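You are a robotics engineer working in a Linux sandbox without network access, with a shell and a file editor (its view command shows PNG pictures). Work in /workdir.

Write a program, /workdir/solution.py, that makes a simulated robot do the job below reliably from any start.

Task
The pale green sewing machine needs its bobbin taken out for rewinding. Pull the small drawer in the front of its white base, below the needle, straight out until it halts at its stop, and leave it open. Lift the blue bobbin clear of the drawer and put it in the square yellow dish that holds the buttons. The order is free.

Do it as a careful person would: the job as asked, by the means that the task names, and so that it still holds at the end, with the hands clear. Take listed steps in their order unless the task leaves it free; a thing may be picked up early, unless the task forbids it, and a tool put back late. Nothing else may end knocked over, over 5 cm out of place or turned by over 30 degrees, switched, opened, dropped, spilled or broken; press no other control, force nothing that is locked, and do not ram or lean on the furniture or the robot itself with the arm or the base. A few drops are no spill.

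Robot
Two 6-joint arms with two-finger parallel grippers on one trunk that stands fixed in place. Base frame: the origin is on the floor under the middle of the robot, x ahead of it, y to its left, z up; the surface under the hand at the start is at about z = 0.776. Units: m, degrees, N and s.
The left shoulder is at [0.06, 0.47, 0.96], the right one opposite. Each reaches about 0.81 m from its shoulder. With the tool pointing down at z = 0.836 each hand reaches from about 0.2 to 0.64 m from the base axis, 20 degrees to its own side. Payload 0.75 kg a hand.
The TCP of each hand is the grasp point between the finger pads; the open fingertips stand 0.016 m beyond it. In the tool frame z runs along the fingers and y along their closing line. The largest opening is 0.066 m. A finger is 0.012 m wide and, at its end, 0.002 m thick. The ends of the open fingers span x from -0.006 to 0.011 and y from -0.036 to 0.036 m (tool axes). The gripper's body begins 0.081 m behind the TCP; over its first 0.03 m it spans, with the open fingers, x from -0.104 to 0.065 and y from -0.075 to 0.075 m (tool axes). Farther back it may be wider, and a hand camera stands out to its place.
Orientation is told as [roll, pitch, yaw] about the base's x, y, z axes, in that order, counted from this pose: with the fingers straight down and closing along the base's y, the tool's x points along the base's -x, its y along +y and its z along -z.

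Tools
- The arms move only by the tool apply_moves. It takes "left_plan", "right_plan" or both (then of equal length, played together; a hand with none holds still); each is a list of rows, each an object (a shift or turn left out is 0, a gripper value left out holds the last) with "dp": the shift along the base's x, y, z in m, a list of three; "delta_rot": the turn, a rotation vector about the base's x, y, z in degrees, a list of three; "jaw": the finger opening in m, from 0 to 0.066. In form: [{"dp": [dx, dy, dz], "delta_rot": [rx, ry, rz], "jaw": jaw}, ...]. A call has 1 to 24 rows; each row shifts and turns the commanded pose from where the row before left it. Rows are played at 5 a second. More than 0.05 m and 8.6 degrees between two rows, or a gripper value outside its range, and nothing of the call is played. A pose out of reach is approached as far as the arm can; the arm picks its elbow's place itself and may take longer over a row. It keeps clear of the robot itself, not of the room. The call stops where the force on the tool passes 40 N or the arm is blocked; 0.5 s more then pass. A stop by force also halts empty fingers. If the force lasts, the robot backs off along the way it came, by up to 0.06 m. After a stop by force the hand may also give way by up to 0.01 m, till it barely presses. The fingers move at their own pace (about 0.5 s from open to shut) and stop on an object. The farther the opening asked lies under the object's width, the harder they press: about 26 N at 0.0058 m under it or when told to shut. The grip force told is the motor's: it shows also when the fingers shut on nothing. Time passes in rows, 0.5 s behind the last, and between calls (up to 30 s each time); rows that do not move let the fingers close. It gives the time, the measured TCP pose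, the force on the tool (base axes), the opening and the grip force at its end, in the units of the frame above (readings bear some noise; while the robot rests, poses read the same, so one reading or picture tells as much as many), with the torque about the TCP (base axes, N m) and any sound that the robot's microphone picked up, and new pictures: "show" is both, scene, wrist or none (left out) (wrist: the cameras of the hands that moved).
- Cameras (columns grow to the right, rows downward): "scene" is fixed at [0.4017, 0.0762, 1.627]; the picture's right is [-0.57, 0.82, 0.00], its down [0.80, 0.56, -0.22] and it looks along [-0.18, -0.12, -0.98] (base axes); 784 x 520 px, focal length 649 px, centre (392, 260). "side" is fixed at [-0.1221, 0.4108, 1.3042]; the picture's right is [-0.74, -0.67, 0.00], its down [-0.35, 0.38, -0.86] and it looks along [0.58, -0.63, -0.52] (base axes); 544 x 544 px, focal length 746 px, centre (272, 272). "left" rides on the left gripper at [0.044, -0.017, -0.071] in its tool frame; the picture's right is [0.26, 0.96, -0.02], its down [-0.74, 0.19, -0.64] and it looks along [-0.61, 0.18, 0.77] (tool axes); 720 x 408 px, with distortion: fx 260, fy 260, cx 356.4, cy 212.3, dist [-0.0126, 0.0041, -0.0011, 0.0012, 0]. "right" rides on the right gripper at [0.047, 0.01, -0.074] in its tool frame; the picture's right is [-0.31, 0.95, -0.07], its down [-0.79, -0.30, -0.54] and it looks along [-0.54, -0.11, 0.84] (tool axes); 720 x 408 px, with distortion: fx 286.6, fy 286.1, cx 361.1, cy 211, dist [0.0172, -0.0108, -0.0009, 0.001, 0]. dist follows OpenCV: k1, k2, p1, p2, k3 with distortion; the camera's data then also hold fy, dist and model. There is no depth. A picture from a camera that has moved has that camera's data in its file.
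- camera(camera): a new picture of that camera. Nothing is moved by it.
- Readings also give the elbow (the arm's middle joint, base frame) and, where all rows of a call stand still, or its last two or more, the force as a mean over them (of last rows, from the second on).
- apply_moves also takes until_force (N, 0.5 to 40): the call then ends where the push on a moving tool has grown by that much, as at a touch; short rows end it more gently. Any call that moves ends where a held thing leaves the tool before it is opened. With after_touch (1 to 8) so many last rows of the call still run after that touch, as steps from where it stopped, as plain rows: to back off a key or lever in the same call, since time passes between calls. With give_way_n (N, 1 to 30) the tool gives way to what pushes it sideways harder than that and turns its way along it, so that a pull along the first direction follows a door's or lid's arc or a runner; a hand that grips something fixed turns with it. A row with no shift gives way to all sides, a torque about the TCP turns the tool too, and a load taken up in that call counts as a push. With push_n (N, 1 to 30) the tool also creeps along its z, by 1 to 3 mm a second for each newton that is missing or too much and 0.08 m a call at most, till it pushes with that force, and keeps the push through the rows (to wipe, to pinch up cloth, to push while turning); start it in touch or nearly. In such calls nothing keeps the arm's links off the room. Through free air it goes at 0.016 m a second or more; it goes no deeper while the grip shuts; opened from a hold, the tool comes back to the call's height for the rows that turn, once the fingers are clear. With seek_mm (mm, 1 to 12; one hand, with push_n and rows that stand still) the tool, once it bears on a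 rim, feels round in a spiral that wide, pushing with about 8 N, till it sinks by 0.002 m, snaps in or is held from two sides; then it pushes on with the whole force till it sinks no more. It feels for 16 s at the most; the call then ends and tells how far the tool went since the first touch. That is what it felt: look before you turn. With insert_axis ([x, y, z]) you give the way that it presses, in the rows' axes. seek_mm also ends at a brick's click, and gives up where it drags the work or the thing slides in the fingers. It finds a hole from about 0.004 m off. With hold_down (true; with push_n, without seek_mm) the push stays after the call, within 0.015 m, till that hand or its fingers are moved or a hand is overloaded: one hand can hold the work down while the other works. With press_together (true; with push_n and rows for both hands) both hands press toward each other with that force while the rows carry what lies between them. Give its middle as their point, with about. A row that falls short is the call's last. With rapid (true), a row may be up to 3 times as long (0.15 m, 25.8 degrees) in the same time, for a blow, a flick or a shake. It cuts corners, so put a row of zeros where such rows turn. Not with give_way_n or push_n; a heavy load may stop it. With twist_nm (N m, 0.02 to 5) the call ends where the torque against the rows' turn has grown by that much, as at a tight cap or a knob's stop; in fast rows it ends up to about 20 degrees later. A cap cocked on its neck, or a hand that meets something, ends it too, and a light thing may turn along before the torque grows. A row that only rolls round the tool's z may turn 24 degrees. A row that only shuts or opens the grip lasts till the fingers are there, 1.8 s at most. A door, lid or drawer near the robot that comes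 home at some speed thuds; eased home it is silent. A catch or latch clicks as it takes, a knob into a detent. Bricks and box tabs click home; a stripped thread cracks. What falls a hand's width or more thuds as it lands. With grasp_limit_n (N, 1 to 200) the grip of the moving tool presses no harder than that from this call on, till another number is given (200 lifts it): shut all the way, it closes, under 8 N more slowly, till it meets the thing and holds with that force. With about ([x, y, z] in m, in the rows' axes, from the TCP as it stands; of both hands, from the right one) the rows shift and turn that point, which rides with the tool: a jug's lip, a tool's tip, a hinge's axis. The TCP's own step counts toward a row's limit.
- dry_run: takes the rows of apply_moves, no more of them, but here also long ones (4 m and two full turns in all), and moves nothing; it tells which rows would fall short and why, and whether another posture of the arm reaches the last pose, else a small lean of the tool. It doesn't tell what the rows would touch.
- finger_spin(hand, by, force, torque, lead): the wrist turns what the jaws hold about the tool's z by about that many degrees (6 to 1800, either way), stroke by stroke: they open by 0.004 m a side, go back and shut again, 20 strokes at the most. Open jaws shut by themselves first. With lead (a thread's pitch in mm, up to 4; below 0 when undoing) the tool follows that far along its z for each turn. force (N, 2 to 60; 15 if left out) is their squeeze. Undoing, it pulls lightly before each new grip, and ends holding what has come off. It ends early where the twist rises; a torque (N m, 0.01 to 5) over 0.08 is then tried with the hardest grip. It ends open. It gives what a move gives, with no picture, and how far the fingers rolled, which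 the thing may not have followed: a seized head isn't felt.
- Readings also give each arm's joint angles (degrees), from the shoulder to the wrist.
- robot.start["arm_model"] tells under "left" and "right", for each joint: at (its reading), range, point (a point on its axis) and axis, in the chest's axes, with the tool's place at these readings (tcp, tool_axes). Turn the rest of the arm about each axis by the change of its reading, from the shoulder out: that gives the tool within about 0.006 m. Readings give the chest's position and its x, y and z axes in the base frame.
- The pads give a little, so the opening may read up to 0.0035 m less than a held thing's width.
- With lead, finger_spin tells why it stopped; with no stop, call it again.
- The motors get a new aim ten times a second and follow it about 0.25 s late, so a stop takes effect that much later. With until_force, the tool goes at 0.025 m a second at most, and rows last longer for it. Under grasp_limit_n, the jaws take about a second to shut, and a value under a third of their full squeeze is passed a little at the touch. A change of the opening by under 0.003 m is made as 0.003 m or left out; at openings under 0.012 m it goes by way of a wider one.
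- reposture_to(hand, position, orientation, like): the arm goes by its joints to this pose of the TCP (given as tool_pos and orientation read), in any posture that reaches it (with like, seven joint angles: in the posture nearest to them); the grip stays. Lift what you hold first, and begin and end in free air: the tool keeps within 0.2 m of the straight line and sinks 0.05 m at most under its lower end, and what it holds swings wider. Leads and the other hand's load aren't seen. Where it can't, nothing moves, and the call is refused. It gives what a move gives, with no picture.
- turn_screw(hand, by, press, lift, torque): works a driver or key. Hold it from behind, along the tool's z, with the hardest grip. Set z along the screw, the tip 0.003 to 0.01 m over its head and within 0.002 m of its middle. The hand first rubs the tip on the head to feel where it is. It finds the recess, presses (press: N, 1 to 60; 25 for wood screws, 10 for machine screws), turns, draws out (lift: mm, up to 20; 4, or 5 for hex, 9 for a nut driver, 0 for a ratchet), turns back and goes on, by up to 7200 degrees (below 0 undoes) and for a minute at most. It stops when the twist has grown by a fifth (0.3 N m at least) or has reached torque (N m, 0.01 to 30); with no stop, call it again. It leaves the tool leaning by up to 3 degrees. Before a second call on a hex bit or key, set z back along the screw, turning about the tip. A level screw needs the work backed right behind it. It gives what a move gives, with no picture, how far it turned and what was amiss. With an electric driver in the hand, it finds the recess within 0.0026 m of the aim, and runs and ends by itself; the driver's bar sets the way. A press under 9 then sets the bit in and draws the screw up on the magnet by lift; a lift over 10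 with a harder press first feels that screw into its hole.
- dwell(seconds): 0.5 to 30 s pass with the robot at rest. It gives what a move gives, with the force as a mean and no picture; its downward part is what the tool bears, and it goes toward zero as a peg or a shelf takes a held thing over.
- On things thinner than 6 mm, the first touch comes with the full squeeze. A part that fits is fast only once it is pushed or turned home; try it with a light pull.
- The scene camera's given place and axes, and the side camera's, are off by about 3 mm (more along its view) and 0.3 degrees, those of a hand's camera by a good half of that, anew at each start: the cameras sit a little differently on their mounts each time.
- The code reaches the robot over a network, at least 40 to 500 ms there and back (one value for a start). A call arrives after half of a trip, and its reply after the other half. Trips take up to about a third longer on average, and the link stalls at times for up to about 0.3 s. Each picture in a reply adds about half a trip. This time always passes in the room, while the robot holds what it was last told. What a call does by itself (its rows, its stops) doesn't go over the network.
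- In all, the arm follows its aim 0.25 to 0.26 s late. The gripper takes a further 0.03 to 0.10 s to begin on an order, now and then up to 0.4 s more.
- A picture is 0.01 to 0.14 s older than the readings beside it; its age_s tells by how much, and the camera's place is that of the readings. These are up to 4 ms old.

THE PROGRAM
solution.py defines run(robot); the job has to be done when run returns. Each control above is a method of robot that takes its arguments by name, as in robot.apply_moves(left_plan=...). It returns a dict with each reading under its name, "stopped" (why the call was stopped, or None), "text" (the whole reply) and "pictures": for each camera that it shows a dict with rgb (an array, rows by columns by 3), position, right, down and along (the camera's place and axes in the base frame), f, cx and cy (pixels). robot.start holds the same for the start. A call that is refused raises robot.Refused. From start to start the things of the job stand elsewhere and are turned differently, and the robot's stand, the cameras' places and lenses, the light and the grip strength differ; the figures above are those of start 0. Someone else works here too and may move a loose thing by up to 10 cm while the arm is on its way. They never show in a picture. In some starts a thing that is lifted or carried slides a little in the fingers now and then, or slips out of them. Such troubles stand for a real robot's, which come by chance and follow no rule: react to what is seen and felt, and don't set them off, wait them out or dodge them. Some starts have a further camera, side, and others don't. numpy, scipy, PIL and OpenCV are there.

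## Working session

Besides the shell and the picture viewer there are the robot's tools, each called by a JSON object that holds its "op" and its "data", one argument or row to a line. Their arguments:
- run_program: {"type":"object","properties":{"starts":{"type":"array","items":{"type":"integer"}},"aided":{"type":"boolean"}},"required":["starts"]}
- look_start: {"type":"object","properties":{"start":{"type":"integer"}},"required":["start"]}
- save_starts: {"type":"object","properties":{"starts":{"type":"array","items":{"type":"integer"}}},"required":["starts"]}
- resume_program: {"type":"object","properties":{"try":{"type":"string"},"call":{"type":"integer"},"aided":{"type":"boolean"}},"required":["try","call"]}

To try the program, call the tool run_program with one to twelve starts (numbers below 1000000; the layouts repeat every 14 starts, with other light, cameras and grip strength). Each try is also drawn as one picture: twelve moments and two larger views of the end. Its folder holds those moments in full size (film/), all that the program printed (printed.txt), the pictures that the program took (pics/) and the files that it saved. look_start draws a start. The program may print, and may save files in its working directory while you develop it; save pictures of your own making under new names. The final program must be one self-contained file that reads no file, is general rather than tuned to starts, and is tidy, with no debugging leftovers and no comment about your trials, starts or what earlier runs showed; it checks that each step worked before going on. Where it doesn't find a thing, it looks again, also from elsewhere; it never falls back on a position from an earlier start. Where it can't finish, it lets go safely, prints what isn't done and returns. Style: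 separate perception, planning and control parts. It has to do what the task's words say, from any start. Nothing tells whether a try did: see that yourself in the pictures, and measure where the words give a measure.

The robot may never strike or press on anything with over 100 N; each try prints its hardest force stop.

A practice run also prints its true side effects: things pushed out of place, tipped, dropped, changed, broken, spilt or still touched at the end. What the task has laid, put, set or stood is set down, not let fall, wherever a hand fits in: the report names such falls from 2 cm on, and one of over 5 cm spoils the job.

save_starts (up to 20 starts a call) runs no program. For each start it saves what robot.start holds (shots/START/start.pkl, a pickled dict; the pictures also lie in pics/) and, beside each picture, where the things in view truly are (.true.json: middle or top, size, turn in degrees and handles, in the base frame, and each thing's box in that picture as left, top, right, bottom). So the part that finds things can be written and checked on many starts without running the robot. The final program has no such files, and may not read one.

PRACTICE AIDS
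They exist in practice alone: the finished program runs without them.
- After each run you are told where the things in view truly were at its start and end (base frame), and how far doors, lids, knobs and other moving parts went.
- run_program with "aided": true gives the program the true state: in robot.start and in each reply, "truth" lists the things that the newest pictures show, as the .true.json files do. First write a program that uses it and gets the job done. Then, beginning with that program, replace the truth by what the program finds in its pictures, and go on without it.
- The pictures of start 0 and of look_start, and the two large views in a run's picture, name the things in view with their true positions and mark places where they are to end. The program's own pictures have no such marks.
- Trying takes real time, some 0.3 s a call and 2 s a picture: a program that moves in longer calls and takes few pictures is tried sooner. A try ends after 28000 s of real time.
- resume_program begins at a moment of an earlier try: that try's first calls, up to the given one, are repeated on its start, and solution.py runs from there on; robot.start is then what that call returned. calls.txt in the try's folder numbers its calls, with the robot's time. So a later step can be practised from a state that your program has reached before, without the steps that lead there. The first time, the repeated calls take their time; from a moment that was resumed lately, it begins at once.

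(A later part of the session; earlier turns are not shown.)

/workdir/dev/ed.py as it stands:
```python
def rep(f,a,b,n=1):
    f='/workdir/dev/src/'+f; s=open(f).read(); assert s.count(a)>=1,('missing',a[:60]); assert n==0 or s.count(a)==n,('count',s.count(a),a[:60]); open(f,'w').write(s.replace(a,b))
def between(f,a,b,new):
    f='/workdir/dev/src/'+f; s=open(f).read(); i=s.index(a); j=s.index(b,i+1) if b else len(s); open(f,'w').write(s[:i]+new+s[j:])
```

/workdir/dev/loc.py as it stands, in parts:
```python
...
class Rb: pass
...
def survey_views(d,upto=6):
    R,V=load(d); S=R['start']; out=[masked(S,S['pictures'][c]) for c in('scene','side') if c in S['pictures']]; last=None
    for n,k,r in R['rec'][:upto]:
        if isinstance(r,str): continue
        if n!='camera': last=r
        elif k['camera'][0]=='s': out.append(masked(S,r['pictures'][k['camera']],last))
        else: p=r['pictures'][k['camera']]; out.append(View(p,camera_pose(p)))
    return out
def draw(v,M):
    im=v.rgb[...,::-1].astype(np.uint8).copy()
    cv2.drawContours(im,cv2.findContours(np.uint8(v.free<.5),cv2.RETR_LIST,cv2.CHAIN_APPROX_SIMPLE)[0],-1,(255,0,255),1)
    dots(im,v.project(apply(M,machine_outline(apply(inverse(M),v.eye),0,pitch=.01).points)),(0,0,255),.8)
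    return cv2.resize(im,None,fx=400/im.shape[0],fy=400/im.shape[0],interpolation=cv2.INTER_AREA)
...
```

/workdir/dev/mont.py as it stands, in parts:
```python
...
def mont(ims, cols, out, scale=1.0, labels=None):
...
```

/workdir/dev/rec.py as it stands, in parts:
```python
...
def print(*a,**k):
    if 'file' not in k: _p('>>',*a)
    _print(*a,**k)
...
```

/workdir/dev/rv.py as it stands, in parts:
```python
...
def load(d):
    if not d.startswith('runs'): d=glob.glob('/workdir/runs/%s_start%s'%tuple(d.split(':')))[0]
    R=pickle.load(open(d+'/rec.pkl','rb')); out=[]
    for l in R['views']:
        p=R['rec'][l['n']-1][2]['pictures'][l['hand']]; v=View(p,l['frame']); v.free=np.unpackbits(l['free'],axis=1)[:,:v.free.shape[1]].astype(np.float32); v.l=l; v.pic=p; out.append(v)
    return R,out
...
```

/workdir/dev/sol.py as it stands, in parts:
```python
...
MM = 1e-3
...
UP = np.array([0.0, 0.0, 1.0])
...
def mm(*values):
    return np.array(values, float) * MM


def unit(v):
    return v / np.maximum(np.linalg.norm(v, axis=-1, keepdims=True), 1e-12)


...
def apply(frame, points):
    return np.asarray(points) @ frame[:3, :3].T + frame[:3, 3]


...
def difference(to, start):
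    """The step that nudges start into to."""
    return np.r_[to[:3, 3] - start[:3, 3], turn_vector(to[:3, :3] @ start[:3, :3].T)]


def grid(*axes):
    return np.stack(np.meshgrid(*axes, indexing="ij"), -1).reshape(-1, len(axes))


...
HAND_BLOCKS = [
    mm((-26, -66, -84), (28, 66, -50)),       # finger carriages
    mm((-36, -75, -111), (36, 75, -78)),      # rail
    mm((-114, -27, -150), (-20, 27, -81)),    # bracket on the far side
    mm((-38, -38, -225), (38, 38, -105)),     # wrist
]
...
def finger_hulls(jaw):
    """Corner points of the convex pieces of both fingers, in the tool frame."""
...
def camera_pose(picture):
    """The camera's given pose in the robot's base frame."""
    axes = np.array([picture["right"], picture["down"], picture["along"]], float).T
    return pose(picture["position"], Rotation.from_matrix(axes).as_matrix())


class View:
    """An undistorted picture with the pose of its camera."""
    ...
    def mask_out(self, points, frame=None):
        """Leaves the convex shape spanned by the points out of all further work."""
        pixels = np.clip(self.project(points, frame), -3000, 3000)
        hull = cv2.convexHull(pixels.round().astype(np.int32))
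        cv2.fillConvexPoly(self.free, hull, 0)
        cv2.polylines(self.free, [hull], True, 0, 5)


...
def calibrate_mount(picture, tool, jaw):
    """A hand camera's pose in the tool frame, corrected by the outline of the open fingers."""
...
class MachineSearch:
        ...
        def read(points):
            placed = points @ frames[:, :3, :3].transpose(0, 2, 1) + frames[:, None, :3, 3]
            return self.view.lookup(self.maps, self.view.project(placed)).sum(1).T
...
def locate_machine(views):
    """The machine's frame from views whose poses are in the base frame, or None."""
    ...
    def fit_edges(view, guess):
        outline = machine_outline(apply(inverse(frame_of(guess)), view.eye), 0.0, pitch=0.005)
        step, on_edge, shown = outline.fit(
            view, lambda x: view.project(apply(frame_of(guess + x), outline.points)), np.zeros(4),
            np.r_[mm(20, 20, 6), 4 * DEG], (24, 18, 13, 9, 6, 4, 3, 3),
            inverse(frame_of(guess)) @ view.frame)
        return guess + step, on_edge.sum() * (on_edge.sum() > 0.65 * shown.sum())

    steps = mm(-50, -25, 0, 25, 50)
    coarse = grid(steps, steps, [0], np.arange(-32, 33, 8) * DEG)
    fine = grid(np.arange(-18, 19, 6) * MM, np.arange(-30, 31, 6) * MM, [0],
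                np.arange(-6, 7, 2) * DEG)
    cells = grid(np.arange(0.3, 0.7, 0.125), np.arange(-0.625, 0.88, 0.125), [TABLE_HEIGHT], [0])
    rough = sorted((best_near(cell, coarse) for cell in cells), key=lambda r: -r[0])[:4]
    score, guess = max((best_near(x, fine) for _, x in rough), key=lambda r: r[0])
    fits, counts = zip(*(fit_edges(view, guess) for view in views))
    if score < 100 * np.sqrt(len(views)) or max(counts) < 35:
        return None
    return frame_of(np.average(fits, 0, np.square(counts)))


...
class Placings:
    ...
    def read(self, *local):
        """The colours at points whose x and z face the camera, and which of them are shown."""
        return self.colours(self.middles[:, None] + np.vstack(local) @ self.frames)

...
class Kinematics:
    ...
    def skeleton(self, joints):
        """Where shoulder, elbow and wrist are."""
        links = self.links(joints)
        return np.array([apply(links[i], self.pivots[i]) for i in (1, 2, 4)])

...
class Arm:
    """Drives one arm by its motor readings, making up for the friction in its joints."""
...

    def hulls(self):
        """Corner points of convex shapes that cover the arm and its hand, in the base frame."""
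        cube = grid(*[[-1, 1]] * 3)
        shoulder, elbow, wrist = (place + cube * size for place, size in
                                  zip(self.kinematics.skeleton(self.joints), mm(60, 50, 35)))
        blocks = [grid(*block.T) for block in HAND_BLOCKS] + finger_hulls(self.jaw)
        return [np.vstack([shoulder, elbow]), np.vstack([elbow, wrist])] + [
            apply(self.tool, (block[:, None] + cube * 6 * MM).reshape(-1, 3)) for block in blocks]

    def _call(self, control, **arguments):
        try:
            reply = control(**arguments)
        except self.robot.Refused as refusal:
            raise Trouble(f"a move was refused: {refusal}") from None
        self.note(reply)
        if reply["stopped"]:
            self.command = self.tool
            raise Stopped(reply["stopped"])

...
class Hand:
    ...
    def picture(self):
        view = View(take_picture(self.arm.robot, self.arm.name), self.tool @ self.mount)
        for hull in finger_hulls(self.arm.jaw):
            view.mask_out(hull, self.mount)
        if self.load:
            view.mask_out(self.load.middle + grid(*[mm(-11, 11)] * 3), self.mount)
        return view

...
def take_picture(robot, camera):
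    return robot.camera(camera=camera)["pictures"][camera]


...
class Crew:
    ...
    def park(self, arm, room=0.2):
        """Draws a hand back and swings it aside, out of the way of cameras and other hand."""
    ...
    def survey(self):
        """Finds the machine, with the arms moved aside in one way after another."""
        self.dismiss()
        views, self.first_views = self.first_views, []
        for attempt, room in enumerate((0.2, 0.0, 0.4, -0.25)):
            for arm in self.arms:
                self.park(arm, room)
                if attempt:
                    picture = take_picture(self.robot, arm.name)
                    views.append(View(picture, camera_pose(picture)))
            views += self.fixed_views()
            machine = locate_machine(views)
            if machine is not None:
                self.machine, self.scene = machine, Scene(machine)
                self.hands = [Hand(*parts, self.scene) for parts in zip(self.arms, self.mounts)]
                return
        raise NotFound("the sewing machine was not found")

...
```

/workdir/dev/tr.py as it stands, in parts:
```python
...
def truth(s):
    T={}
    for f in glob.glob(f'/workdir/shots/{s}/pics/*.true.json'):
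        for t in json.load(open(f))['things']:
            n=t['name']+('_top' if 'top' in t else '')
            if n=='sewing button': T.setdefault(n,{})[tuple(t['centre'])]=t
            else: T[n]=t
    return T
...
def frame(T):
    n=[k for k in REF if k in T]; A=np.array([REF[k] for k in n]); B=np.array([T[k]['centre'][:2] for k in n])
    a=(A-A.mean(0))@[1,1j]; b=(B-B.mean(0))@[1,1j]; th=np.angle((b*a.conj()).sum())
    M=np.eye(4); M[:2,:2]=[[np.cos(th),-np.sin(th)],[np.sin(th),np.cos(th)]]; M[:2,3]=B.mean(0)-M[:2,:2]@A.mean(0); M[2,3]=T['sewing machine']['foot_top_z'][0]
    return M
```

View /workdir/dev/a.png

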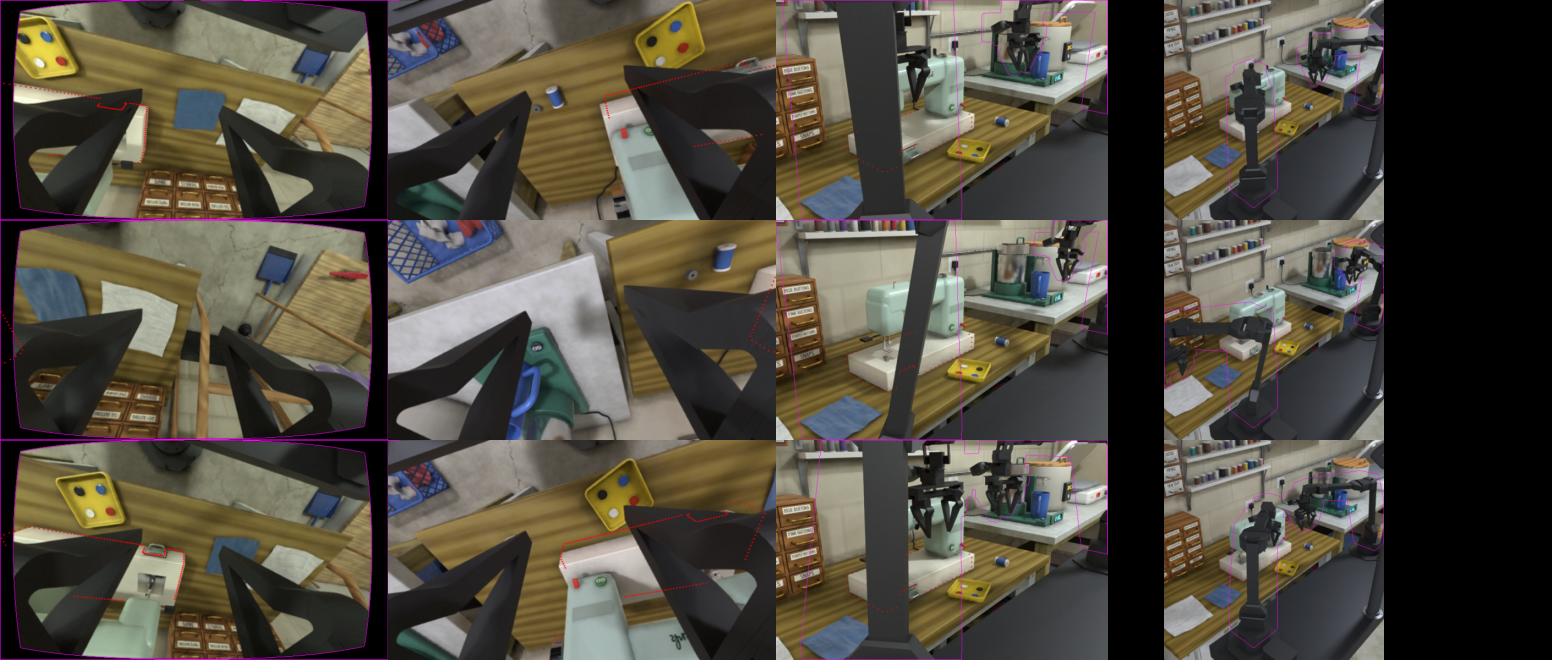

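```bash
cd /workdir/dev && cat > tmp.py <<'E'
from ed import *
between('70_arm.py','    def hulls','    def _call','''    def hulls(self):
        """Corner points of convex shapes that cover the arm and its hand, in the base frame."""
        cube = grid(*[[-1, 1]] * 3)
        shoulder, elbow, wrist = self.kinematics.skeleton(self.joints)
        ahead = unit((wrist - shoulder) * [1, 1, 0])
        plane = np.array([ahead, np.cross(UP, ahead), UP])
        limbs = [([shoulder], mm(75, 75, 60)), ([shoulder, elbow], mm(62, 22, 50)),
                 ([elbow], mm(75, 48, 55)), ([elbow, wrist], mm(35, 35, 40))]
        blocks = [grid(*block.T) for block in HAND_BLOCKS] + finger_hulls(self.jaw)
        return ([np.vstack([end + cube * size @ plane for end in ends]) for ends, size in limbs]
                + [apply(self.tool, np.vstack(block[:, None] + cube * 6 * MM)) for block in blocks])

''')
rep('70_arm.py','''        view = View(take_picture(self.arm.robot, self.arm.name), self.tool @ self.mount)
        for hull in finger_hulls(self.arm.jaw):
            view.mask_out(hull, self.mount)
''','''        view = self.arm.picture(self.tool, self.mount)
''')
rep('70_arm.py','''    def _call(''','''    def picture(self, tool, mount):
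        """The hand camera's view, posed by this tool pose, with the fingers left out."""
        view = View(take_picture(self.robot, self.name), tool @ mount)
        for hull in finger_hulls(self.jaw):
            view.mask_out(hull, mount)
        return view

    def _call(''')
rep('80_job.py','''            for arm in self.arms:
                self.park(arm, room)
                if attempt:
                    picture = take_picture(self.robot, arm.name)
                    views.append(View(picture, camera_pose(picture)))
''','''            for arm, mount in zip(self.arms, self.mounts):
                self.park(arm, room)
                if attempt:
                    views.append(arm.picture(arm.tool, mount))
''')
E
python tmp.py && ./build.sh dev/rec.py && python - <<'E'
s=open('/workdir/dev/loc.py').read()
s=s.replace("else: p=r['pictures'][k['camera']]; out.append(View(p,camera_pose(p)))","""else:
            c=k['camera']; p=r['pictures'][c]; v=View(p,camera_pose(p)); rb=Rb(); rb.start=S; a=Arm(rb,c); m=calibrate_mount(S['pictures'][c],a.tool,a.jaw)
            for h in finger_hulls(a.jaw): v.mask_out(h,m)
            out.append(v)""")
open('/workdir/dev/loc.py','w').write(s)
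E
cat > tmp.py <<'E'
from loc import *
import sol,inspect
src=inspect.getsource(sol.locate_machine).replace("    if score < 100","    print('score %.0f need %.0f'%(score,100*np.sqrt(len(views))),'guess err',np.round((guess[:2]-MM_[:2,3])*1000),counts,DBG);DBG.clear()\n    if score < 100").replace("        return guess + step,","        DBG.append('%d/%d'%(on_edge.sum(),shown.sum()))\n        return guess + step,").replace('counts,DBG','DBG')
sol.DBG=[]; exec(src,sol.__dict__)
sol.MM_=frame(truth(207%14))
for n in (0,6,14,30):
    vs=survey_views('023:207',n); F=sol.locate_machine(vs); print(F is not None and np.round(difference(F,sol.MM_)*1000))
ims=[draw(v,sol.MM_) for v in [vs[i] for i in (0,1,2,3,10,11)]]
for d in ('022:201','023:208','023:211'): ims+=[draw(v,frame(truth(int(d[4:])%14))) for v in survey_views(d)[:2]]
mont(ims,4,'/workdir/dev/a.png',.62,['']*12)
E
python tmp.py
```

```text
score 397 need 141 guess err [12. -5.] ['41/43', '22/22']
[ -0. -12.  -1.   0.   0.   1.]
score 637 need 200 guess err [12. -5.] ['41/43', '22/22', '0/0', '6/9']
[ -0. -12.  -1.   0.   0.  -0.]
score 1118 need 283 guess err [12. -5.] ['41/43', '22/22', '0/0', '6/9', '55/57', '44/46', '43/45', '28/28']
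[ 4. -7. -4.  0.  0.  5.]
score 1977 need 400 guess err [12. -5.] ['41/43', '22/22', '0/0', '6/9', '55/57', '44/46', '43/45', '28/28', '0/0', '0/0', '22/22', '16/16', '110/122', '107/108', '30/30', '29/29']
[ 6. -5.  2.  0.  0.  8.]
```

View /workdir/dev/a.png

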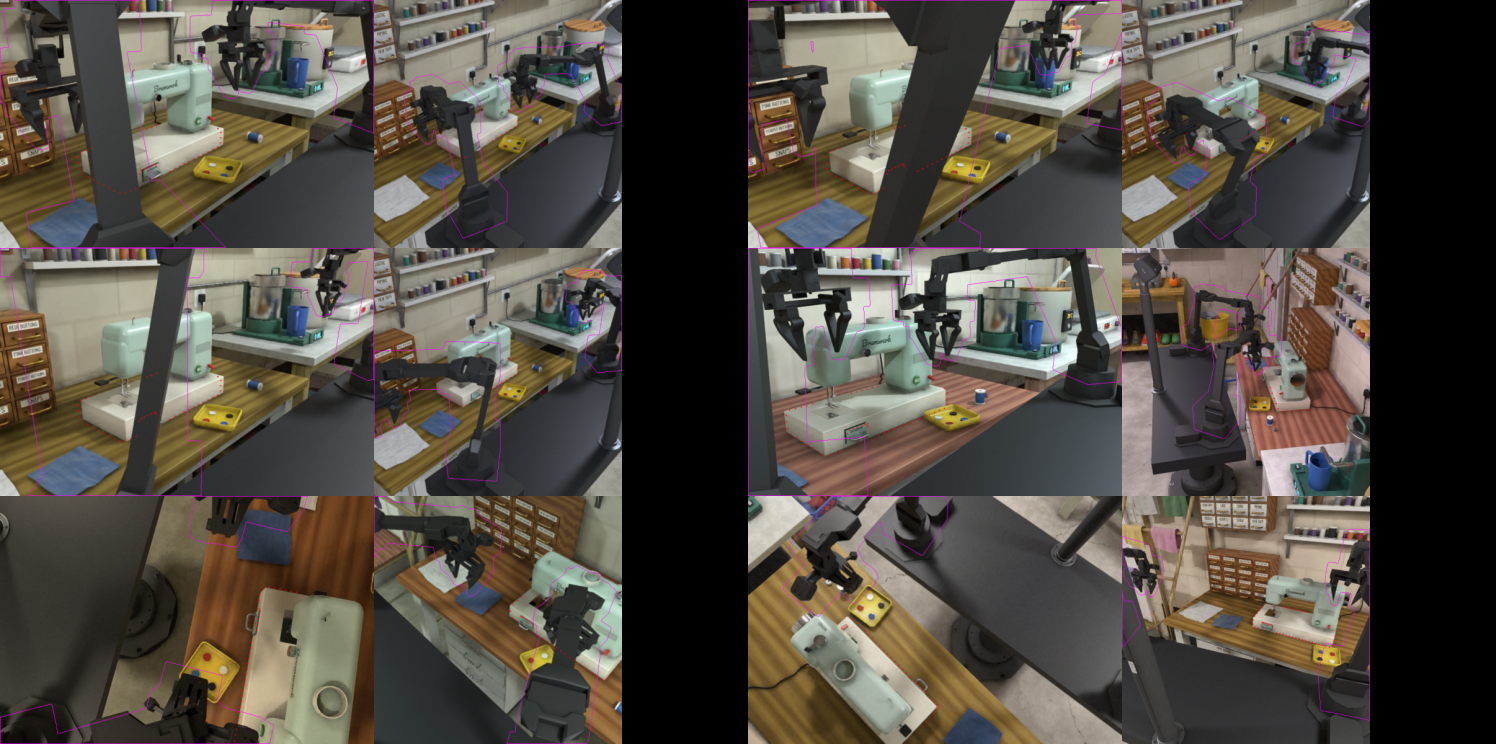

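```bash
cd /workdir/dev && ls && cat build.sh && cat t_loc.py && cat loc.py && wc -l src/*.py
```

```text
a.png
b.png
ba.py
ba2.py
blue.pkl
build.sh
col.py
corner.py
crop.py
ds.py
ed.py
exp.py
fing.py
fr.py
fr2.py
fr3.py
hook_drop.py
hook_lie.py
hook_mix.py
job_data.py
job_t1.py
kin.py
lag.pkl
lag.py
lagfit.py
lay.py
lg.sh
loc.py
mk_blue.py
mk_set.py
mont.py
ov.py
ov2.py
ov3.py
rec.py
rv.py
set.pkl
sol.py
src
src_bak6
sum.sh
t_blue.py
t_bob.py
t_bob2.py
t_bob3.py
t_dcol.py
t_dish.py
t_dish2.py
t_grey.py
t_loc.py
t_plan.py
t_reg.py
t_sus.py
t_tray.py
tmp.py
tmp2.py
tr.py
v1.py
zoom.py
#!/bin/bash
# build.sh [extra files...]: concatenates the parts (and dev-only extras) into solution.py
cd /workdir; cat dev/src/*.py > dev/sol.py; cat dev/sol.py "$@" > solution.py
import sys,glob,pickle; sys.path.insert(0,'/workdir/dev')
import sol; from sol import *
from tr import truth,start,frame
from rv import load
class Rb: pass
def masked(d,c):
    rb=Rb(); rb.start=d; v=View(d['pictures'][c],camera_pose(d['pictures'][c]))
    for n in('left','right'):
        for h in Arm(rb,n).hulls(): v.mask_out(h)
    return v
def e(views,M):
    F=locate_machine(views)
    return ' None' if F is None else '%5.0f'%(np.linalg.norm(F[:2,3]-M[:2,3])*1000)
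if 'runs' in sys.argv:
  for d in sorted(glob.glob('/workdir/runs/01[1-9]_start*')):
    s=int(d.split('start')[1])
    try: R,V=load(d.replace('/workdir/runs/','').replace('_start',':'))
    except Exception as x: continue
    M=R['M'] if R.get('M') is not None else frame(truth(s%14)); a=[masked(R['start'],c) for c in('scene','side')]
    fx=[v for v in V if v.l['hand'] in('scene','side')][:2]
    for v in fx: v.frame=camera_pose(v.pic)
    print(d[-12:],'scene',e([a[0],fx[0]],M),'both',e(a+fx,M),'parked scene',e(fx[:1],M),'parked',e(fx,M))
else:
  for s in range(60):
    d=start(s);M=frame(truth(s)); a=[masked(d,c) for c in('scene','side')]
    print(s,e(a[:1],M),e(a,M),end=' | ' if s%5<4 else '\n')
from rv import *
from tr import truth,start,frame
class Rb: pass
def masked(d,pic,rd=None):
    rb=Rb(); rb.start=dict(d); rb.start.update({k:v for k,v in (rd or {}).items() if k.startswith(('left','right'))}); v=View(pic,camera_pose(pic))
    for n in('left','right'):
        for h in Arm(rb,n).hulls(): v.mask_out(h)
    return v
def survey_views(d,upto=6):
    R,V=load(d); S=R['start']; out=[masked(S,S['pictures'][c]) for c in('scene','side') if c in S['pictures']]; last=None
    for n,k,r in R['rec'][:upto]:
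        if isinstance(r,str): continue
        if n!='camera': last=r
        elif k['camera'][0]=='s': out.append(masked(S,r['pictures'][k['camera']],last))
        else:
            c=k['camera']; p=r['pictures'][c]; v=View(p,camera_pose(p)); rb=Rb(); rb.start=S; a=Arm(rb,c); m=calibrate_mount(S['pictures'][c],a.tool,a.jaw)
            for h in finger_hulls(a.jaw): v.mask_out(h,m)
            out.append(v)
    return out
def draw(v,M):
    im=v.rgb[...,::-1].astype(np.uint8).copy()
    cv2.drawContours(im,cv2.findContours(np.uint8(v.free<.5),cv2.RETR_LIST,cv2.CHAIN_APPROX_SIMPLE)[0],-1,(255,0,255),1)
    dots(im,v.project(apply(M,machine_outline(apply(inverse(M),v.eye),0,pitch=.01).points)),(0,0,255),.8)
    return cv2.resize(im,None,fx=400/im.shape[0],fy=400/im.shape[0],interpolation=cv2.INTER_AREA)
if __name__=='__main__':
    ims=[]
    for d in sys.argv[1:]:
        M=frame(truth(int(d.split(':')[1])%14))
        for v in survey_views(d)[-2:]:
            s=MachineSearch(v); print(d,s.score(M[None]))
            ims+=[draw(v,M)]
            if v.rgb.shape[1]>600: ims+=[cv2.resize(np.uint8(255*np.clip(s.maps*[1,1,10],0,1)),ims[-1].shape[1::-1])]
    mont(ims,3,'/workdir/dev/a.png',.85,['']*len(ims))
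   205 src/00_head.py
   226 src/10_view.py
   187 src/20_machine.py
   118 src/30_dish.py
   188 src/40_bobbin.py
   158 src/50_kin.py
   325 src/60_plan.py
   255 src/70_arm.py
   512 src/80_job.py
  2174 total
```

```bash
cd /workdir/dev && ./build.sh && (time python t_loc.py) 2>&1 | tail -20
```

```text
0     3     2 | 1     5     1 | 2     5     7 | 3     6     7 | 4  None  None
5     3     3 | 6     3     3 | 7     4     2 | 8     6     5 | 9     4     1
10     5     3 | 11  None     1 | 12     7     3 | 13     7     2 | 14     1     2
15     7     3 | 16    13    13 | 17     4     3 | 18    11    11 | 19     5     4
20     5     4 | 21     4     1 | 22     4     1 | 23     2     2 | 24     3     4
25     3     3 | 26     3     2 | 27  None    13 | 28     3     2 | 29    10    13
30     5     6 | 31     0     2 | 32  None     1 | 33  None     4 | 34     6     3
35     1     1 | 36     4     3 | 37  None     3 | 38    14    12 | 39    10     7
40  None     6 | 41     5     4 | 42     2     2 | 43     8     8 | 44     4     7
45     7     7 | 46     6     7 | 47  None     5 | 48     4     3 | 49     4     1
50     3     2 | 51     1     1 | 52     5     3 | 53     8     5 | 54     8     6
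55     6     4 | 56     8     2 | 57     8     7 | 58     7    11 | 59     9     4

real	0m44.554s
user	0m43.725s
sys	0m0.386s
```

```bash
cd /workdir/dev && cat > t_sv.py <<'E'
from loc import *
import glob
for d in sorted(glob.glob('/workdir/runs/02[23]_start*')):
    k=d.replace('/workdir/runs/','').replace('_start',':'); s=int(k.split(':')[1])
    R,V=load(k); M=R['M']
    vs=survey_views(k,6)
    def e(views):
        F=locate_machine(views)
        return ' None' if F is None else '%5.0f'%(np.linalg.norm(F[:2,3]-M[:2,3])*1000)
    sc=[v for v in vs if v.rgb.shape[1]==vs[0].rgb.shape[1] and np.allclose(v.eye,vs[0].eye)]
    print(k,len(vs),'start',e(vs[:2]),'all',e(vs),'scene only',e(sc),flush=True)
E
time python t_sv.py
```

```text
Traceback (most recent call last):
  File "/workdir/dev/t_sv.py", line 11, in <module>
    print(k,len(vs),'start',e(vs[:2]),'all',e(vs),'scene only',e(sc),flush=True)
                            ~^^^^^^^^
  File "/workdir/dev/t_sv.py", line 9, in e
    return ' None' if F is None else '%5.0f'%(np.linalg.norm(F[:2,3]-M[:2,3])*1000)
                                                                     ~^^^^^^
TypeError: 'NoneType' object is not subscriptable

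real	0m1.309s
user	0m1.377s
sys	0m0.235s
```

```bash
cd /workdir/dev && sed -i "s/M=R\['M'\]/M=frame(truth(s%14))/" t_sv.py && time python t_sv.py; time python t_loc.py runs
```

```text
022:200 4 start     5 all     3 scene only     3
022:201 4 start     1 all     1 scene only     6
022:202 4 start     2 all     2 scene only     1
022:203 4 start     4 all     4 scene only     5
022:204 4 start     3 all     3 scene only     3
022:205 4 start     2 all     4 scene only     6
022:206 4 start     2 all     4 scene only     5
023:207 4 start    12 all    12 scene only    15
023:208 4 start     2 all     1 scene only     3
023:209 4 start     0 all     0 scene only     1
023:210 4 start     2 all     1 scene only     1
023:211 4 start     2 all     2 scene only     9
023:212 4 start     6 all     3 scene only     2
023:213 4 start     4 all     4 scene only     4
s/011_start0 scene     5 both     2 parked scene     5 parked     2
/011_start11 scene     4 both     2 parked scene     4 parked     3
/011_start13 scene     7 both     3 parked scene     7 parked     6
s/011_start3 scene     6 both     5 parked scene     6 parked     4
s/011_start4 scene     4 both     4 parked scene     4 parked     4
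s/011_start5 scene     3 both     3 parked scene     3 parked     3
s/011_start7 scene     4 both     1 parked scene     4 parked     1
s/011_start8 scene     6 both     5 parked scene     6 parked     6
s/013_start0 scene     5 both     2 parked scene     5 parked     2
/013_start10 scene     4 both     3 parked scene     4 parked     3
/013_start13 scene     7 both     3 parked scene     7 parked     6
s/013_start3 scene     6 both     5 parked scene     6 parked     4
s/013_start5 scene     3 both     3 parked scene     3 parked     3
s/013_start7 scene     4 both     1 parked scene     4 parked     1
/014_start15 scene     7 both     5 parked scene     7 parked     7
/014_start16 scene    10 both    13 parked scene    10 parked    13
/014_start18 scene    10 both     9 parked scene     9 parked     9
/014_start20 scene     5 both     4 parked scene     5 parked     4
/014_start22 scene     4 both     1 parked scene     4 parked     1
/014_start23 scene     1 both     1 parked scene     1 parked     1
/014_start25 scene     3 both     3 parked scene     3 parked     4
/014_start26 scene     3 both     1 parked scene     4 parked     3
015_start101 scene  None both    11 parked scene  None parked  None
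015_start103 scene     6 both     4 parked scene     6 parked     6
015_start105 scene     4 both     3 parked scene     4 parked     3
015_start107 scene     1 both     1 parked scene     0 parked     1
015_start109 scene     3 both     2 parked scene     3 parked     2
015_start111 scene     6 both     8 parked scene     6 parked     6
016_start101 scene  None both    11 parked scene  None parked  None
016_start105 scene     4 both     3 parked scene     4 parked     3
016_start109 scene     3 both     2 parked scene     3 parked     2
s/016_start7 scene     4 both     1 parked scene     4 parked     0
/017_start12 scene     7 both     3 parked scene     7 parked     3
s/017_start2 scene     5 both     5 parked scene     5 parked     5
s/017_start9 scene     4 both     1 parked scene     4 parked     1
real	0m32.889s
user	0m32.875s
sys	0m1.973s
Traceback (most recent call last):
  File "/workdir/dev/t_loc.py", line 19, in <module>
    M=R['M'] if R.get('M') is not None else frame(truth(s%14)); a=[masked(R['start'],c) for c in('scene','side')]
                                                                   ~~~~~~^^^^^^^^^^^^^^
  File "/workdir/dev/t_loc.py", line 7, in masked
    rb=Rb(); rb.start=d; v=View(d['pictures'][c],camera_pose(d['pictures'][c]))
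                                ~~~~~~~~~~~~~^^^
KeyError: 'side'

real	1m25.052s
user	1m24.533s
sys	0m6.868s
```

```bash
cd /workdir/dev && cat src/00_head.py src/10_view.py
```

```text
"""Opens the sewing machine's bobbin drawer and puts the blue bobbin into the button dish.

Parts: geometry and shapes, perception, planning, control, and the job itself.
Lengths are in metres and angles in radians. Unless named otherwise, places are in the
machine frame: its origin lies on the table under the middle of the drawer's opening,
x runs into the machine, y to the left and z up.
"""
import itertools
from dataclasses import dataclass

import cv2
import numpy as np
from scipy.spatial.transform import Rotation

MM = 1e-3
DEG = np.pi / 180
UP = np.array([0.0, 0.0, 1.0])
OUTWARD = np.array([-1.0, 0.0, 0.0])
POINTING_DOWN = np.diag([-1.0, 1.0, -1.0])


class Trouble(Exception):
    """A step did not work out; weight tells how much that counts toward giving up."""
    weight = 1


class Stopped(Trouble):
    """The robot broke off a move."""


class NotFound(Trouble):
    """A whole search came to nothing."""
    weight = 6


# --------------------------------------------------------------------------------------
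# Geometry and shapes
# --------------------------------------------------------------------------------------

def mm(*values):
    return np.array(values, float) * MM


def unit(v):
    return v / np.maximum(np.linalg.norm(v, axis=-1, keepdims=True), 1e-12)


def turn(vector):
    """Rotation matrix of a rotation vector."""
    return cv2.Rodrigues(np.asarray(vector, float))[0]


def turn_vector(matrix):
    return Rotation.from_matrix(matrix).as_rotvec()


def pose(position, rotation=None):
    result = np.eye(4)
    result[:3, 3] = position
    if rotation is not None:
        result[:3, :3] = rotation
    return result


def inverse(frame):
    return pose(-frame[:3, :3].T @ frame[:3, 3], frame[:3, :3].T)


def apply(frame, points):
    return np.asarray(points) @ frame[:3, :3].T + frame[:3, 3]


def shifted(frame, offset):
    return pose(frame[:3, 3] + offset, frame[:3, :3])


def nudged(frame, step):
    """The frame shifted by step[:3] and turned about its own origin by step[3:6]."""
    return pose(frame[:3, 3] + step[:3], turn(step[3:6]) @ frame[:3, :3])


def difference(to, start):
    """The step that nudges start into to."""
    return np.r_[to[:3, 3] - start[:3, 3], turn_vector(to[:3, :3] @ start[:3, :3].T)]


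def grid(*axes):
    return np.stack(np.meshgrid(*axes, indexing="ij"), -1).reshape(-1, len(axes))


def circle(count):
    angles = np.arange(count) * 2 * np.pi / count
    return np.c_[np.cos(angles), np.sin(angles), np.zeros(count)]


def box_distance(points, box):
    """Signed distance of points from a box given by its low and high corner."""
    beyond = np.maximum(box[0] - points, points - box[1])
    return np.linalg.norm(np.maximum(beyond, 0), axis=-1) + np.minimum(beyond.max(-1), 0)


def walls(outside, inside):
    """The four walls of an open box."""
    boxes = []
    for axis, end in itertools.product((0, 1), repeat=2):
        boxes.append(outside.copy())
        boxes[-1][1 - end, axis] = inside[end, axis]
    return boxes


def hidden(eye, points, boxes):
    """Whether one of the boxes stands between the eye and each point."""
    ray = eye - points
    ray = np.where(np.abs(ray) < 1e-9, 1e-9, ray)
    blocked = np.zeros(ray.shape[:-1], bool)
    for low, high in boxes:
        a, b = (low - points) / ray, (high - points) / ray
        enter, leave = np.minimum(a, b).max(-1), np.maximum(a, b).min(-1)
        blocked |= (enter < leave) & (leave > 0) & (enter < 1)
    return blocked


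TABLE_HEIGHT = 0.776  # roughly, in the robot's base frame; the cameras tell the rest
WORK_AREA = mm((-240, -560), (240, 480))

# The machine, as boxes given by their low and high corners.
BASE = mm((0, -334.5, 0), (190, 85.3, 59.5))
COLUMN = mm((40, -332, 59), (162, -220, 245))
BEAM = mm((58, -332, 165), (142, 40, 258))
HEAD = mm((58, -35, 130), (138, 40, 258))
FITTINGS = [
    mm((38, -90, 175), (60, -60, 205)),       # tension knob
    mm((76, -12, 59), (122, 14, 132)),        # needle and presser foot
    mm((98, 12, 118), (124, 82, 132)),        # presser lever
    mm((20, -312, 80), (42, -228, 118)),      # start button and power switch
    mm((58, -362, 168), (144, -330, 252)),    # hand wheel
    mm((68, -290, 255), (142, 20, 305)),      # winder, spool ring and thread guide
]
MACHINE = [BASE, COLUMN, BEAM, HEAD]
BASE_ROUNDING = 2.0 * MM
MOUTH = mm((0, -31, 10), (0, 31, 46.9))

# The drawer when it is shut, and the space that it may take up.
DRAWER_TRAVEL = 55 * MM
PLATE = mm((-4.3, -29.2, 10.3), (-1.1, 29.2, 44.5))
PLATE_ROUNDING = 0.8 * MM
HANDLE = mm((-26.4, -22.4, 21.7), (-4.3, 22.4, 26.6))
HANDLE_BEND = 10 * MM
TRAY = mm((-1.1, -27.2, 13), (65.5, 27.2, 22.7))
TRAY_INSIDE = mm((1.5, -24.7, 15.2), (63, 24.7, 22.7))
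DRAWER_SPACE = mm((-80, -30, 10), (0, 30, 45))

BOBBIN_RADIUS = 9.6 * MM
BOBBIN_HEIGHT = 11.6 * MM
BUTTON_HEIGHT = 4 * MM
DISH_SIDE = 111 * MM
DISH_HEIGHT = 20 * MM
DISH_FLOOR = 3.5 * MM
DISH_WALL = 5 * MM

TRUNK = mm((-300, -650, 0), (205, 650, 900))  # in the robot's base frame

# The hand, in the tool frame: the middle between the fingers' ends, and between their pads.
TIP = mm(3.7, 0, 15.6)
PAD = mm(3.4, 0, 10.1)
HAND_BLOCKS = [
    mm((-26, -66, -84), (28, 66, -50)),       # finger carriages
    mm((-36, -75, -111), (36, 75, -78)),      # rail
    mm((-114, -27, -150), (-20, 27, -81)),    # bracket on the far side
    mm((-38, -38, -225), (38, 38, -105)),     # wrist
]
JAW_OPEN = 66 * MM


def drawn(box, extension):
    """A part of the drawer when that is pulled out by extension."""
    return box - [extension, 0, 0]


def finger_points(side, jaw, back, across, outward):
    """Points of one wedge-shaped finger in the tool frame.

    back is the distance from its end; across (0 to 1) runs over its width toward the
    camera, and outward (0 to 1) from its gripping face to its back.
    """
    back, across, outward = np.broadcast_arrays(back, across, outward)
    far, near = -1.14 * MM - 0.353 * back, 8.59 * MM + 0.205 * back
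    inner, outer = -0.11 * MM + 0.096 * back, 2.15 * MM + 0.427 * back
    return np.stack([far + across * (near - far),
                     side * (jaw / 2 + inner + outward * (outer - inner)), TIP[2] - back], -1)


def finger_knuckle(side, jaw):
    """Points on the round bulge at a finger's root, in the tool frame."""
    ring = circle(12)[:, [0, 2, 1]] * 10 * MM + mm(21, 0, -43)
    return np.vstack([ring + [0, side * (jaw / 2 + y), 0] for y in mm(4, 30)])


def finger_hulls(jaw):
    """Corner points of the convex pieces of both fingers, in the tool frame."""
    def piece(side, *backs):
        return finger_points(side, jaw, *grid(mm(*backs), [0, 1], [0, 1]).T)

    return [hull for side in (-1, 1) for hull in
            (piece(side, 0, 62), np.vstack([finger_knuckle(side, jaw), piece(side, 62, 72)]))]


# --------------------------------------------------------------------------------------
# Perception: pictures and edge fitting
# --------------------------------------------------------------------------------------

def log_ratio(rgb, a, b):
    return np.log((rgb[..., a] + 10) / (rgb[..., b] + 10))


def lightness(rgb):
    return np.log(rgb.mean(-1) + 10)


def darkness(rgb):
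    return -0.5 * np.log(np.minimum(rgb.max(-1), 130) + 25)


def warmth(rgb):
    return log_ratio(rgb, 0, 2)


def greyness(rgb):
    return -np.maximum(warmth(rgb), 0)


def paleness(rgb):
    return 0.5 * lightness(rgb) + greyness(rgb)


def greenness(rgb):
    return 2.5 * np.maximum(log_ratio(rgb, 1, 0), -0.25) + 0.15 * lightness(rgb)


def yellowness(rgb):
    red, green, blue = np.moveaxis(rgb, -1, 0)
    return (2 * np.minimum(red, green) - red - blue) / (0.5 * red + 40)


def blueness(rgb):
    return np.log((rgb[..., 2] + 10) / (np.maximum(rgb[..., 0], 0.8 * rgb[..., 1]) + 10))


def ramp(value, low, high):
    return np.clip((value - low) / (high - low), 0, 1)


def surest(findings):
    return max(filter(None, findings), key=lambda finding: finding.certainty, default=None)


def camera_pose(picture):
    """The camera's given pose in the robot's base frame."""
    axes = np.array([picture["right"], picture["down"], picture["along"]], float).T
    return pose(picture["position"], Rotation.from_matrix(axes).as_matrix())


class View:
    """An undistorted picture with the pose of its camera."""

    def __init__(self, picture, frame):
        self.frame = frame
        self.focal = np.array([picture["f"], picture.get("fy") or picture["f"]], float)
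        self.centre = np.array([picture["cx"], picture["cy"]], float) - 0.5
        rgb = np.asarray(picture["rgb"], np.float32)
        self.free = np.ones(rgb.shape[:2], np.float32)
        if picture.get("dist") is not None:
            matrix = np.diag([*self.focal, 1.0])
            matrix[:2, 2] = self.centre
            dist = np.asarray(picture["dist"], float)
            rgb, self.free = (cv2.undistort(image, matrix, dist) for image in (rgb, self.free))
        self.rgb = cv2.GaussianBlur(rgb, (0, 0), 0.7)

    @property
    def eye(self):
        return self.frame[:3, 3]

    def project(self, points, frame=None):
        frame = self.frame if frame is None else frame
        local = (points - frame[:3, 3]) @ frame[:3, :3]
        return self.centre + self.focal * local[..., :2] / np.maximum(local[..., 2:], 1e-4)

    def on_level(self, pixels, height):
        """Where the pixels' rays meet a level plane."""
        flat = (np.asarray(pixels, float) - self.centre) / self.focal
        ray = np.concatenate([flat, np.ones_like(flat[..., :1])], -1) @ self.frame[:3, :3].T
        return self.eye + ray * (height - self.eye[2]) / np.minimum(ray[..., 2:], -1e-3)

    @staticmethod
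    def lookup(image, pixels):
        """The image's values at these pixels, zero outside it."""
        flat = np.clip(pixels.reshape(-1, 2), -9, 9000).astype(np.float32)
        padded = np.zeros((len(flat) // 1024 + 1, 1024, 2), np.float32)
        padded.reshape(-1, 2)[:len(flat)] = flat
        values = cv2.remap(image, padded, None, cv2.INTER_LINEAR)
        values = values.reshape(-1, *image.shape[2:])[:len(flat)]
        return values.reshape(pixels.shape[:-1] + image.shape[2:])

    def shows(self, pixels):
        return self.lookup(self.free, pixels) > 0.99

    def colours(self, points):
        """The colours at these points, and whether the picture shows them."""
        pixels = self.project(points)
        return self.lookup(self.rgb, pixels), self.shows(pixels)

    def mask_out(self, points, frame=None):
        """Leaves the convex shape spanned by the points out of all further work."""
        pixels = np.clip(self.project(points, frame), -3000, 3000)
        hull = cv2.convexHull(pixels.round().astype(np.int32))
        cv2.fillConvexPoly(self.free, hull, 0)
        cv2.polylines(self.free, [hull], True, 0, 5)


@dataclass
class Edge:
    """Points on an outline; channel falls across it in the direction of outward."""
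    points: np.ndarray
    along: np.ndarray
    outward: np.ndarray
    channel: object
    part: str = ""

    def __post_init__(self):
        self.points, self.along, self.outward = np.broadcast_arrays(
            self.points, self.along, self.outward)

    def only(self, kept):
        return Edge(self.points[kept], self.along[kept], self.outward[kept],
                    self.channel, self.part)


class Outline:
    """Edges gathered into arrays, to be matched with a view."""

    def __init__(self, edges):
        self.points, self.along, self.outward = (
            np.vstack([getattr(e, name) for e in edges]) for name in ("points", "along", "outward"))
        counts = [len(e.points) for e in edges]
        self.channels = list(dict.fromkeys(e.channel for e in edges))
        self.channel = np.repeat([self.channels.index(e.channel) for e in edges], counts)
        self.part = np.repeat([e.part for e in edges], counts)

    def normals(self, view, frame=None):
        """Unit vectors in the picture that cross the edges outward."""
        pixels = view.project(self.points, frame)
        along = unit(view.project(self.points + 1e-4 * self.along, frame) - pixels)
        normals = along[:, ::-1] * [-1, 1]
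        outward = view.project(self.points + 1e-4 * self.outward, frame) - pixels
        return normals * np.sign((normals * outward).sum(1, keepdims=True))

    def values(self, colours):
        """Each edge point's own channel, for colours indexed by edge point first."""
        result = np.zeros(colours.shape[:-1], np.float32)
        for index, channel in enumerate(self.channels):
            result[self.channel == index] = channel(colours[self.channel == index])
        return result

    def match(self, view, pixels, normals, reach):
        """Seeks each edge point within reach pixels; gives places, which found, which shown."""
        offsets = np.arange(-reach - 4, reach + 4.01, 0.5)
        line = pixels[:, None] + offsets[:, None] * normals[:, None]
        along = (normals[:, ::-1] * [-1, 1])[:, None]
        profile = np.mean([view.lookup(view.rgb, line + k * along) for k in (-1.5, 0, 1.5)], 0)
        shown = view.shows(line)
        usable = shown[:, 2:-14] & shown[:, 14:-2] & shown[:, 8:-8]
        value = self.values(profile)
        fall = (value[:, 5:-11] - value[:, 11:-5]) * usable
        nearness = 1 - 0.5 * (offsets[8:-8] / reach) ** 2
        peak = np.pad((fall[:, 1:-1] >= fall[:, :-2]) & (fall[:, 1:-1] >= fall[:, 2:]),
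                      ((0, 0), (1, 1)))
        best = (np.minimum(fall, 0.3) * nearness * peak).argmax(1)
        rows = np.arange(len(pixels))
        found = (fall[rows, best] > 0.07) & peak[rows, best]
        local = profile[rows[:, None], best[:, None] + np.arange(2, 15)]
        contrast = local[:, 10] - local[:, 2]
        slope = np.einsum("nkc,nc->nk", local[:, 2:] - local[:, :-2], contrast)
        weight = np.maximum(slope - 0.5 * slope[:, 2:-2].max(1, keepdims=True), 0) + 1e-9
        fine = (weight * np.arange(-5, 6)).sum(1) / weight.sum(1) * 0.5
        places = pixels + (offsets[8:-8][best] + fine)[:, None] * normals
        return places, found, usable[:, usable.shape[1] // 2]

    def fit(self, view, pixels_of, start, spread, reaches, frame=None, tolerance=1.2):
        """Fits the parameters of pixels_of, expected within spread of zero, to the view.

        Gives the parameters, which points then lie on an edge, and which are shown.
        """
        normals = self.normals(view, frame)
        x = np.asarray(start, float) / spread
        for reach in reaches:
            pixels = pixels_of(x * spread)
            places, found, shown = self.match(view, pixels, normals, reach)
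            slopes = np.stack([((pixels_of((x + 1e-3 * axis) * spread) - pixels) * normals).sum(1)
                               for axis in np.eye(len(x))], 1) * 1e3
            for _ in range(5):
                miss = ((places - pixels_of(x * spread)) * normals).sum(1)
                weight = found / (1 + (miss / (0.3 * reach)) ** 2) ** 2 * min(1, 3 / reach)
                x = x + np.linalg.solve(slopes.T @ (slopes * weight[:, None]) + np.eye(len(x)),
                                        slopes.T @ (weight * miss) - x)
        return x * spread, found & shown & (np.abs(miss) < tolerance), shown

    def support(self, view, pixels, normals, gap):
        """How well each of many placings (points by placings by 2) agrees with the view."""
        inner, outer = pixels - gap * normals[:, None], pixels + gap * normals[:, None]
        fall = self.values(view.lookup(view.rgb, inner)) - self.values(view.lookup(view.rgb, outer))
        return np.where(view.shows(inner) & view.shows(outer), ramp(fall, 0.03, 0.25), 0.3)


def calibrate_mount(picture, tool, jaw):
    """A hand camera's pose in the tool frame, corrected by the outline of the open fingers."""
    mount = inverse(tool) @ camera_pose(picture)
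    edges = []
    back = np.arange(4, 38, 1.5) * MM
    for side in (-1, 1):
        middle = finger_points(side, jaw, 20 * MM, 0.6, 0.3)
        for points in (finger_points(side, jaw, back, 1, 1), finger_points(side, jaw, back, 0, 0),
                       finger_points(side, jaw, 0, np.linspace(0.2, 0.8, 10), 0)):
            along = unit(points[-1] - points[0])
            outward = points[0] - middle
            edges.append(Edge(points, along, unit(outward - along * (outward @ along)), darkness))
    outline, view = Outline(edges), View(picture, mount)
    spread = np.r_[mm(1.8, 1.8, 1.8), np.full(3, 0.17 * DEG)] * 2
    step, on_edge, shown = outline.fit(
        view, lambda x: view.project(outline.points, nudged(mount, x)), np.zeros(6), spread,
        (22, 14, 8, 4, 2.5, 2.5))
    return nudged(mount, step) if on_edge.sum() > 0.5 * shown.sum() else mount
```

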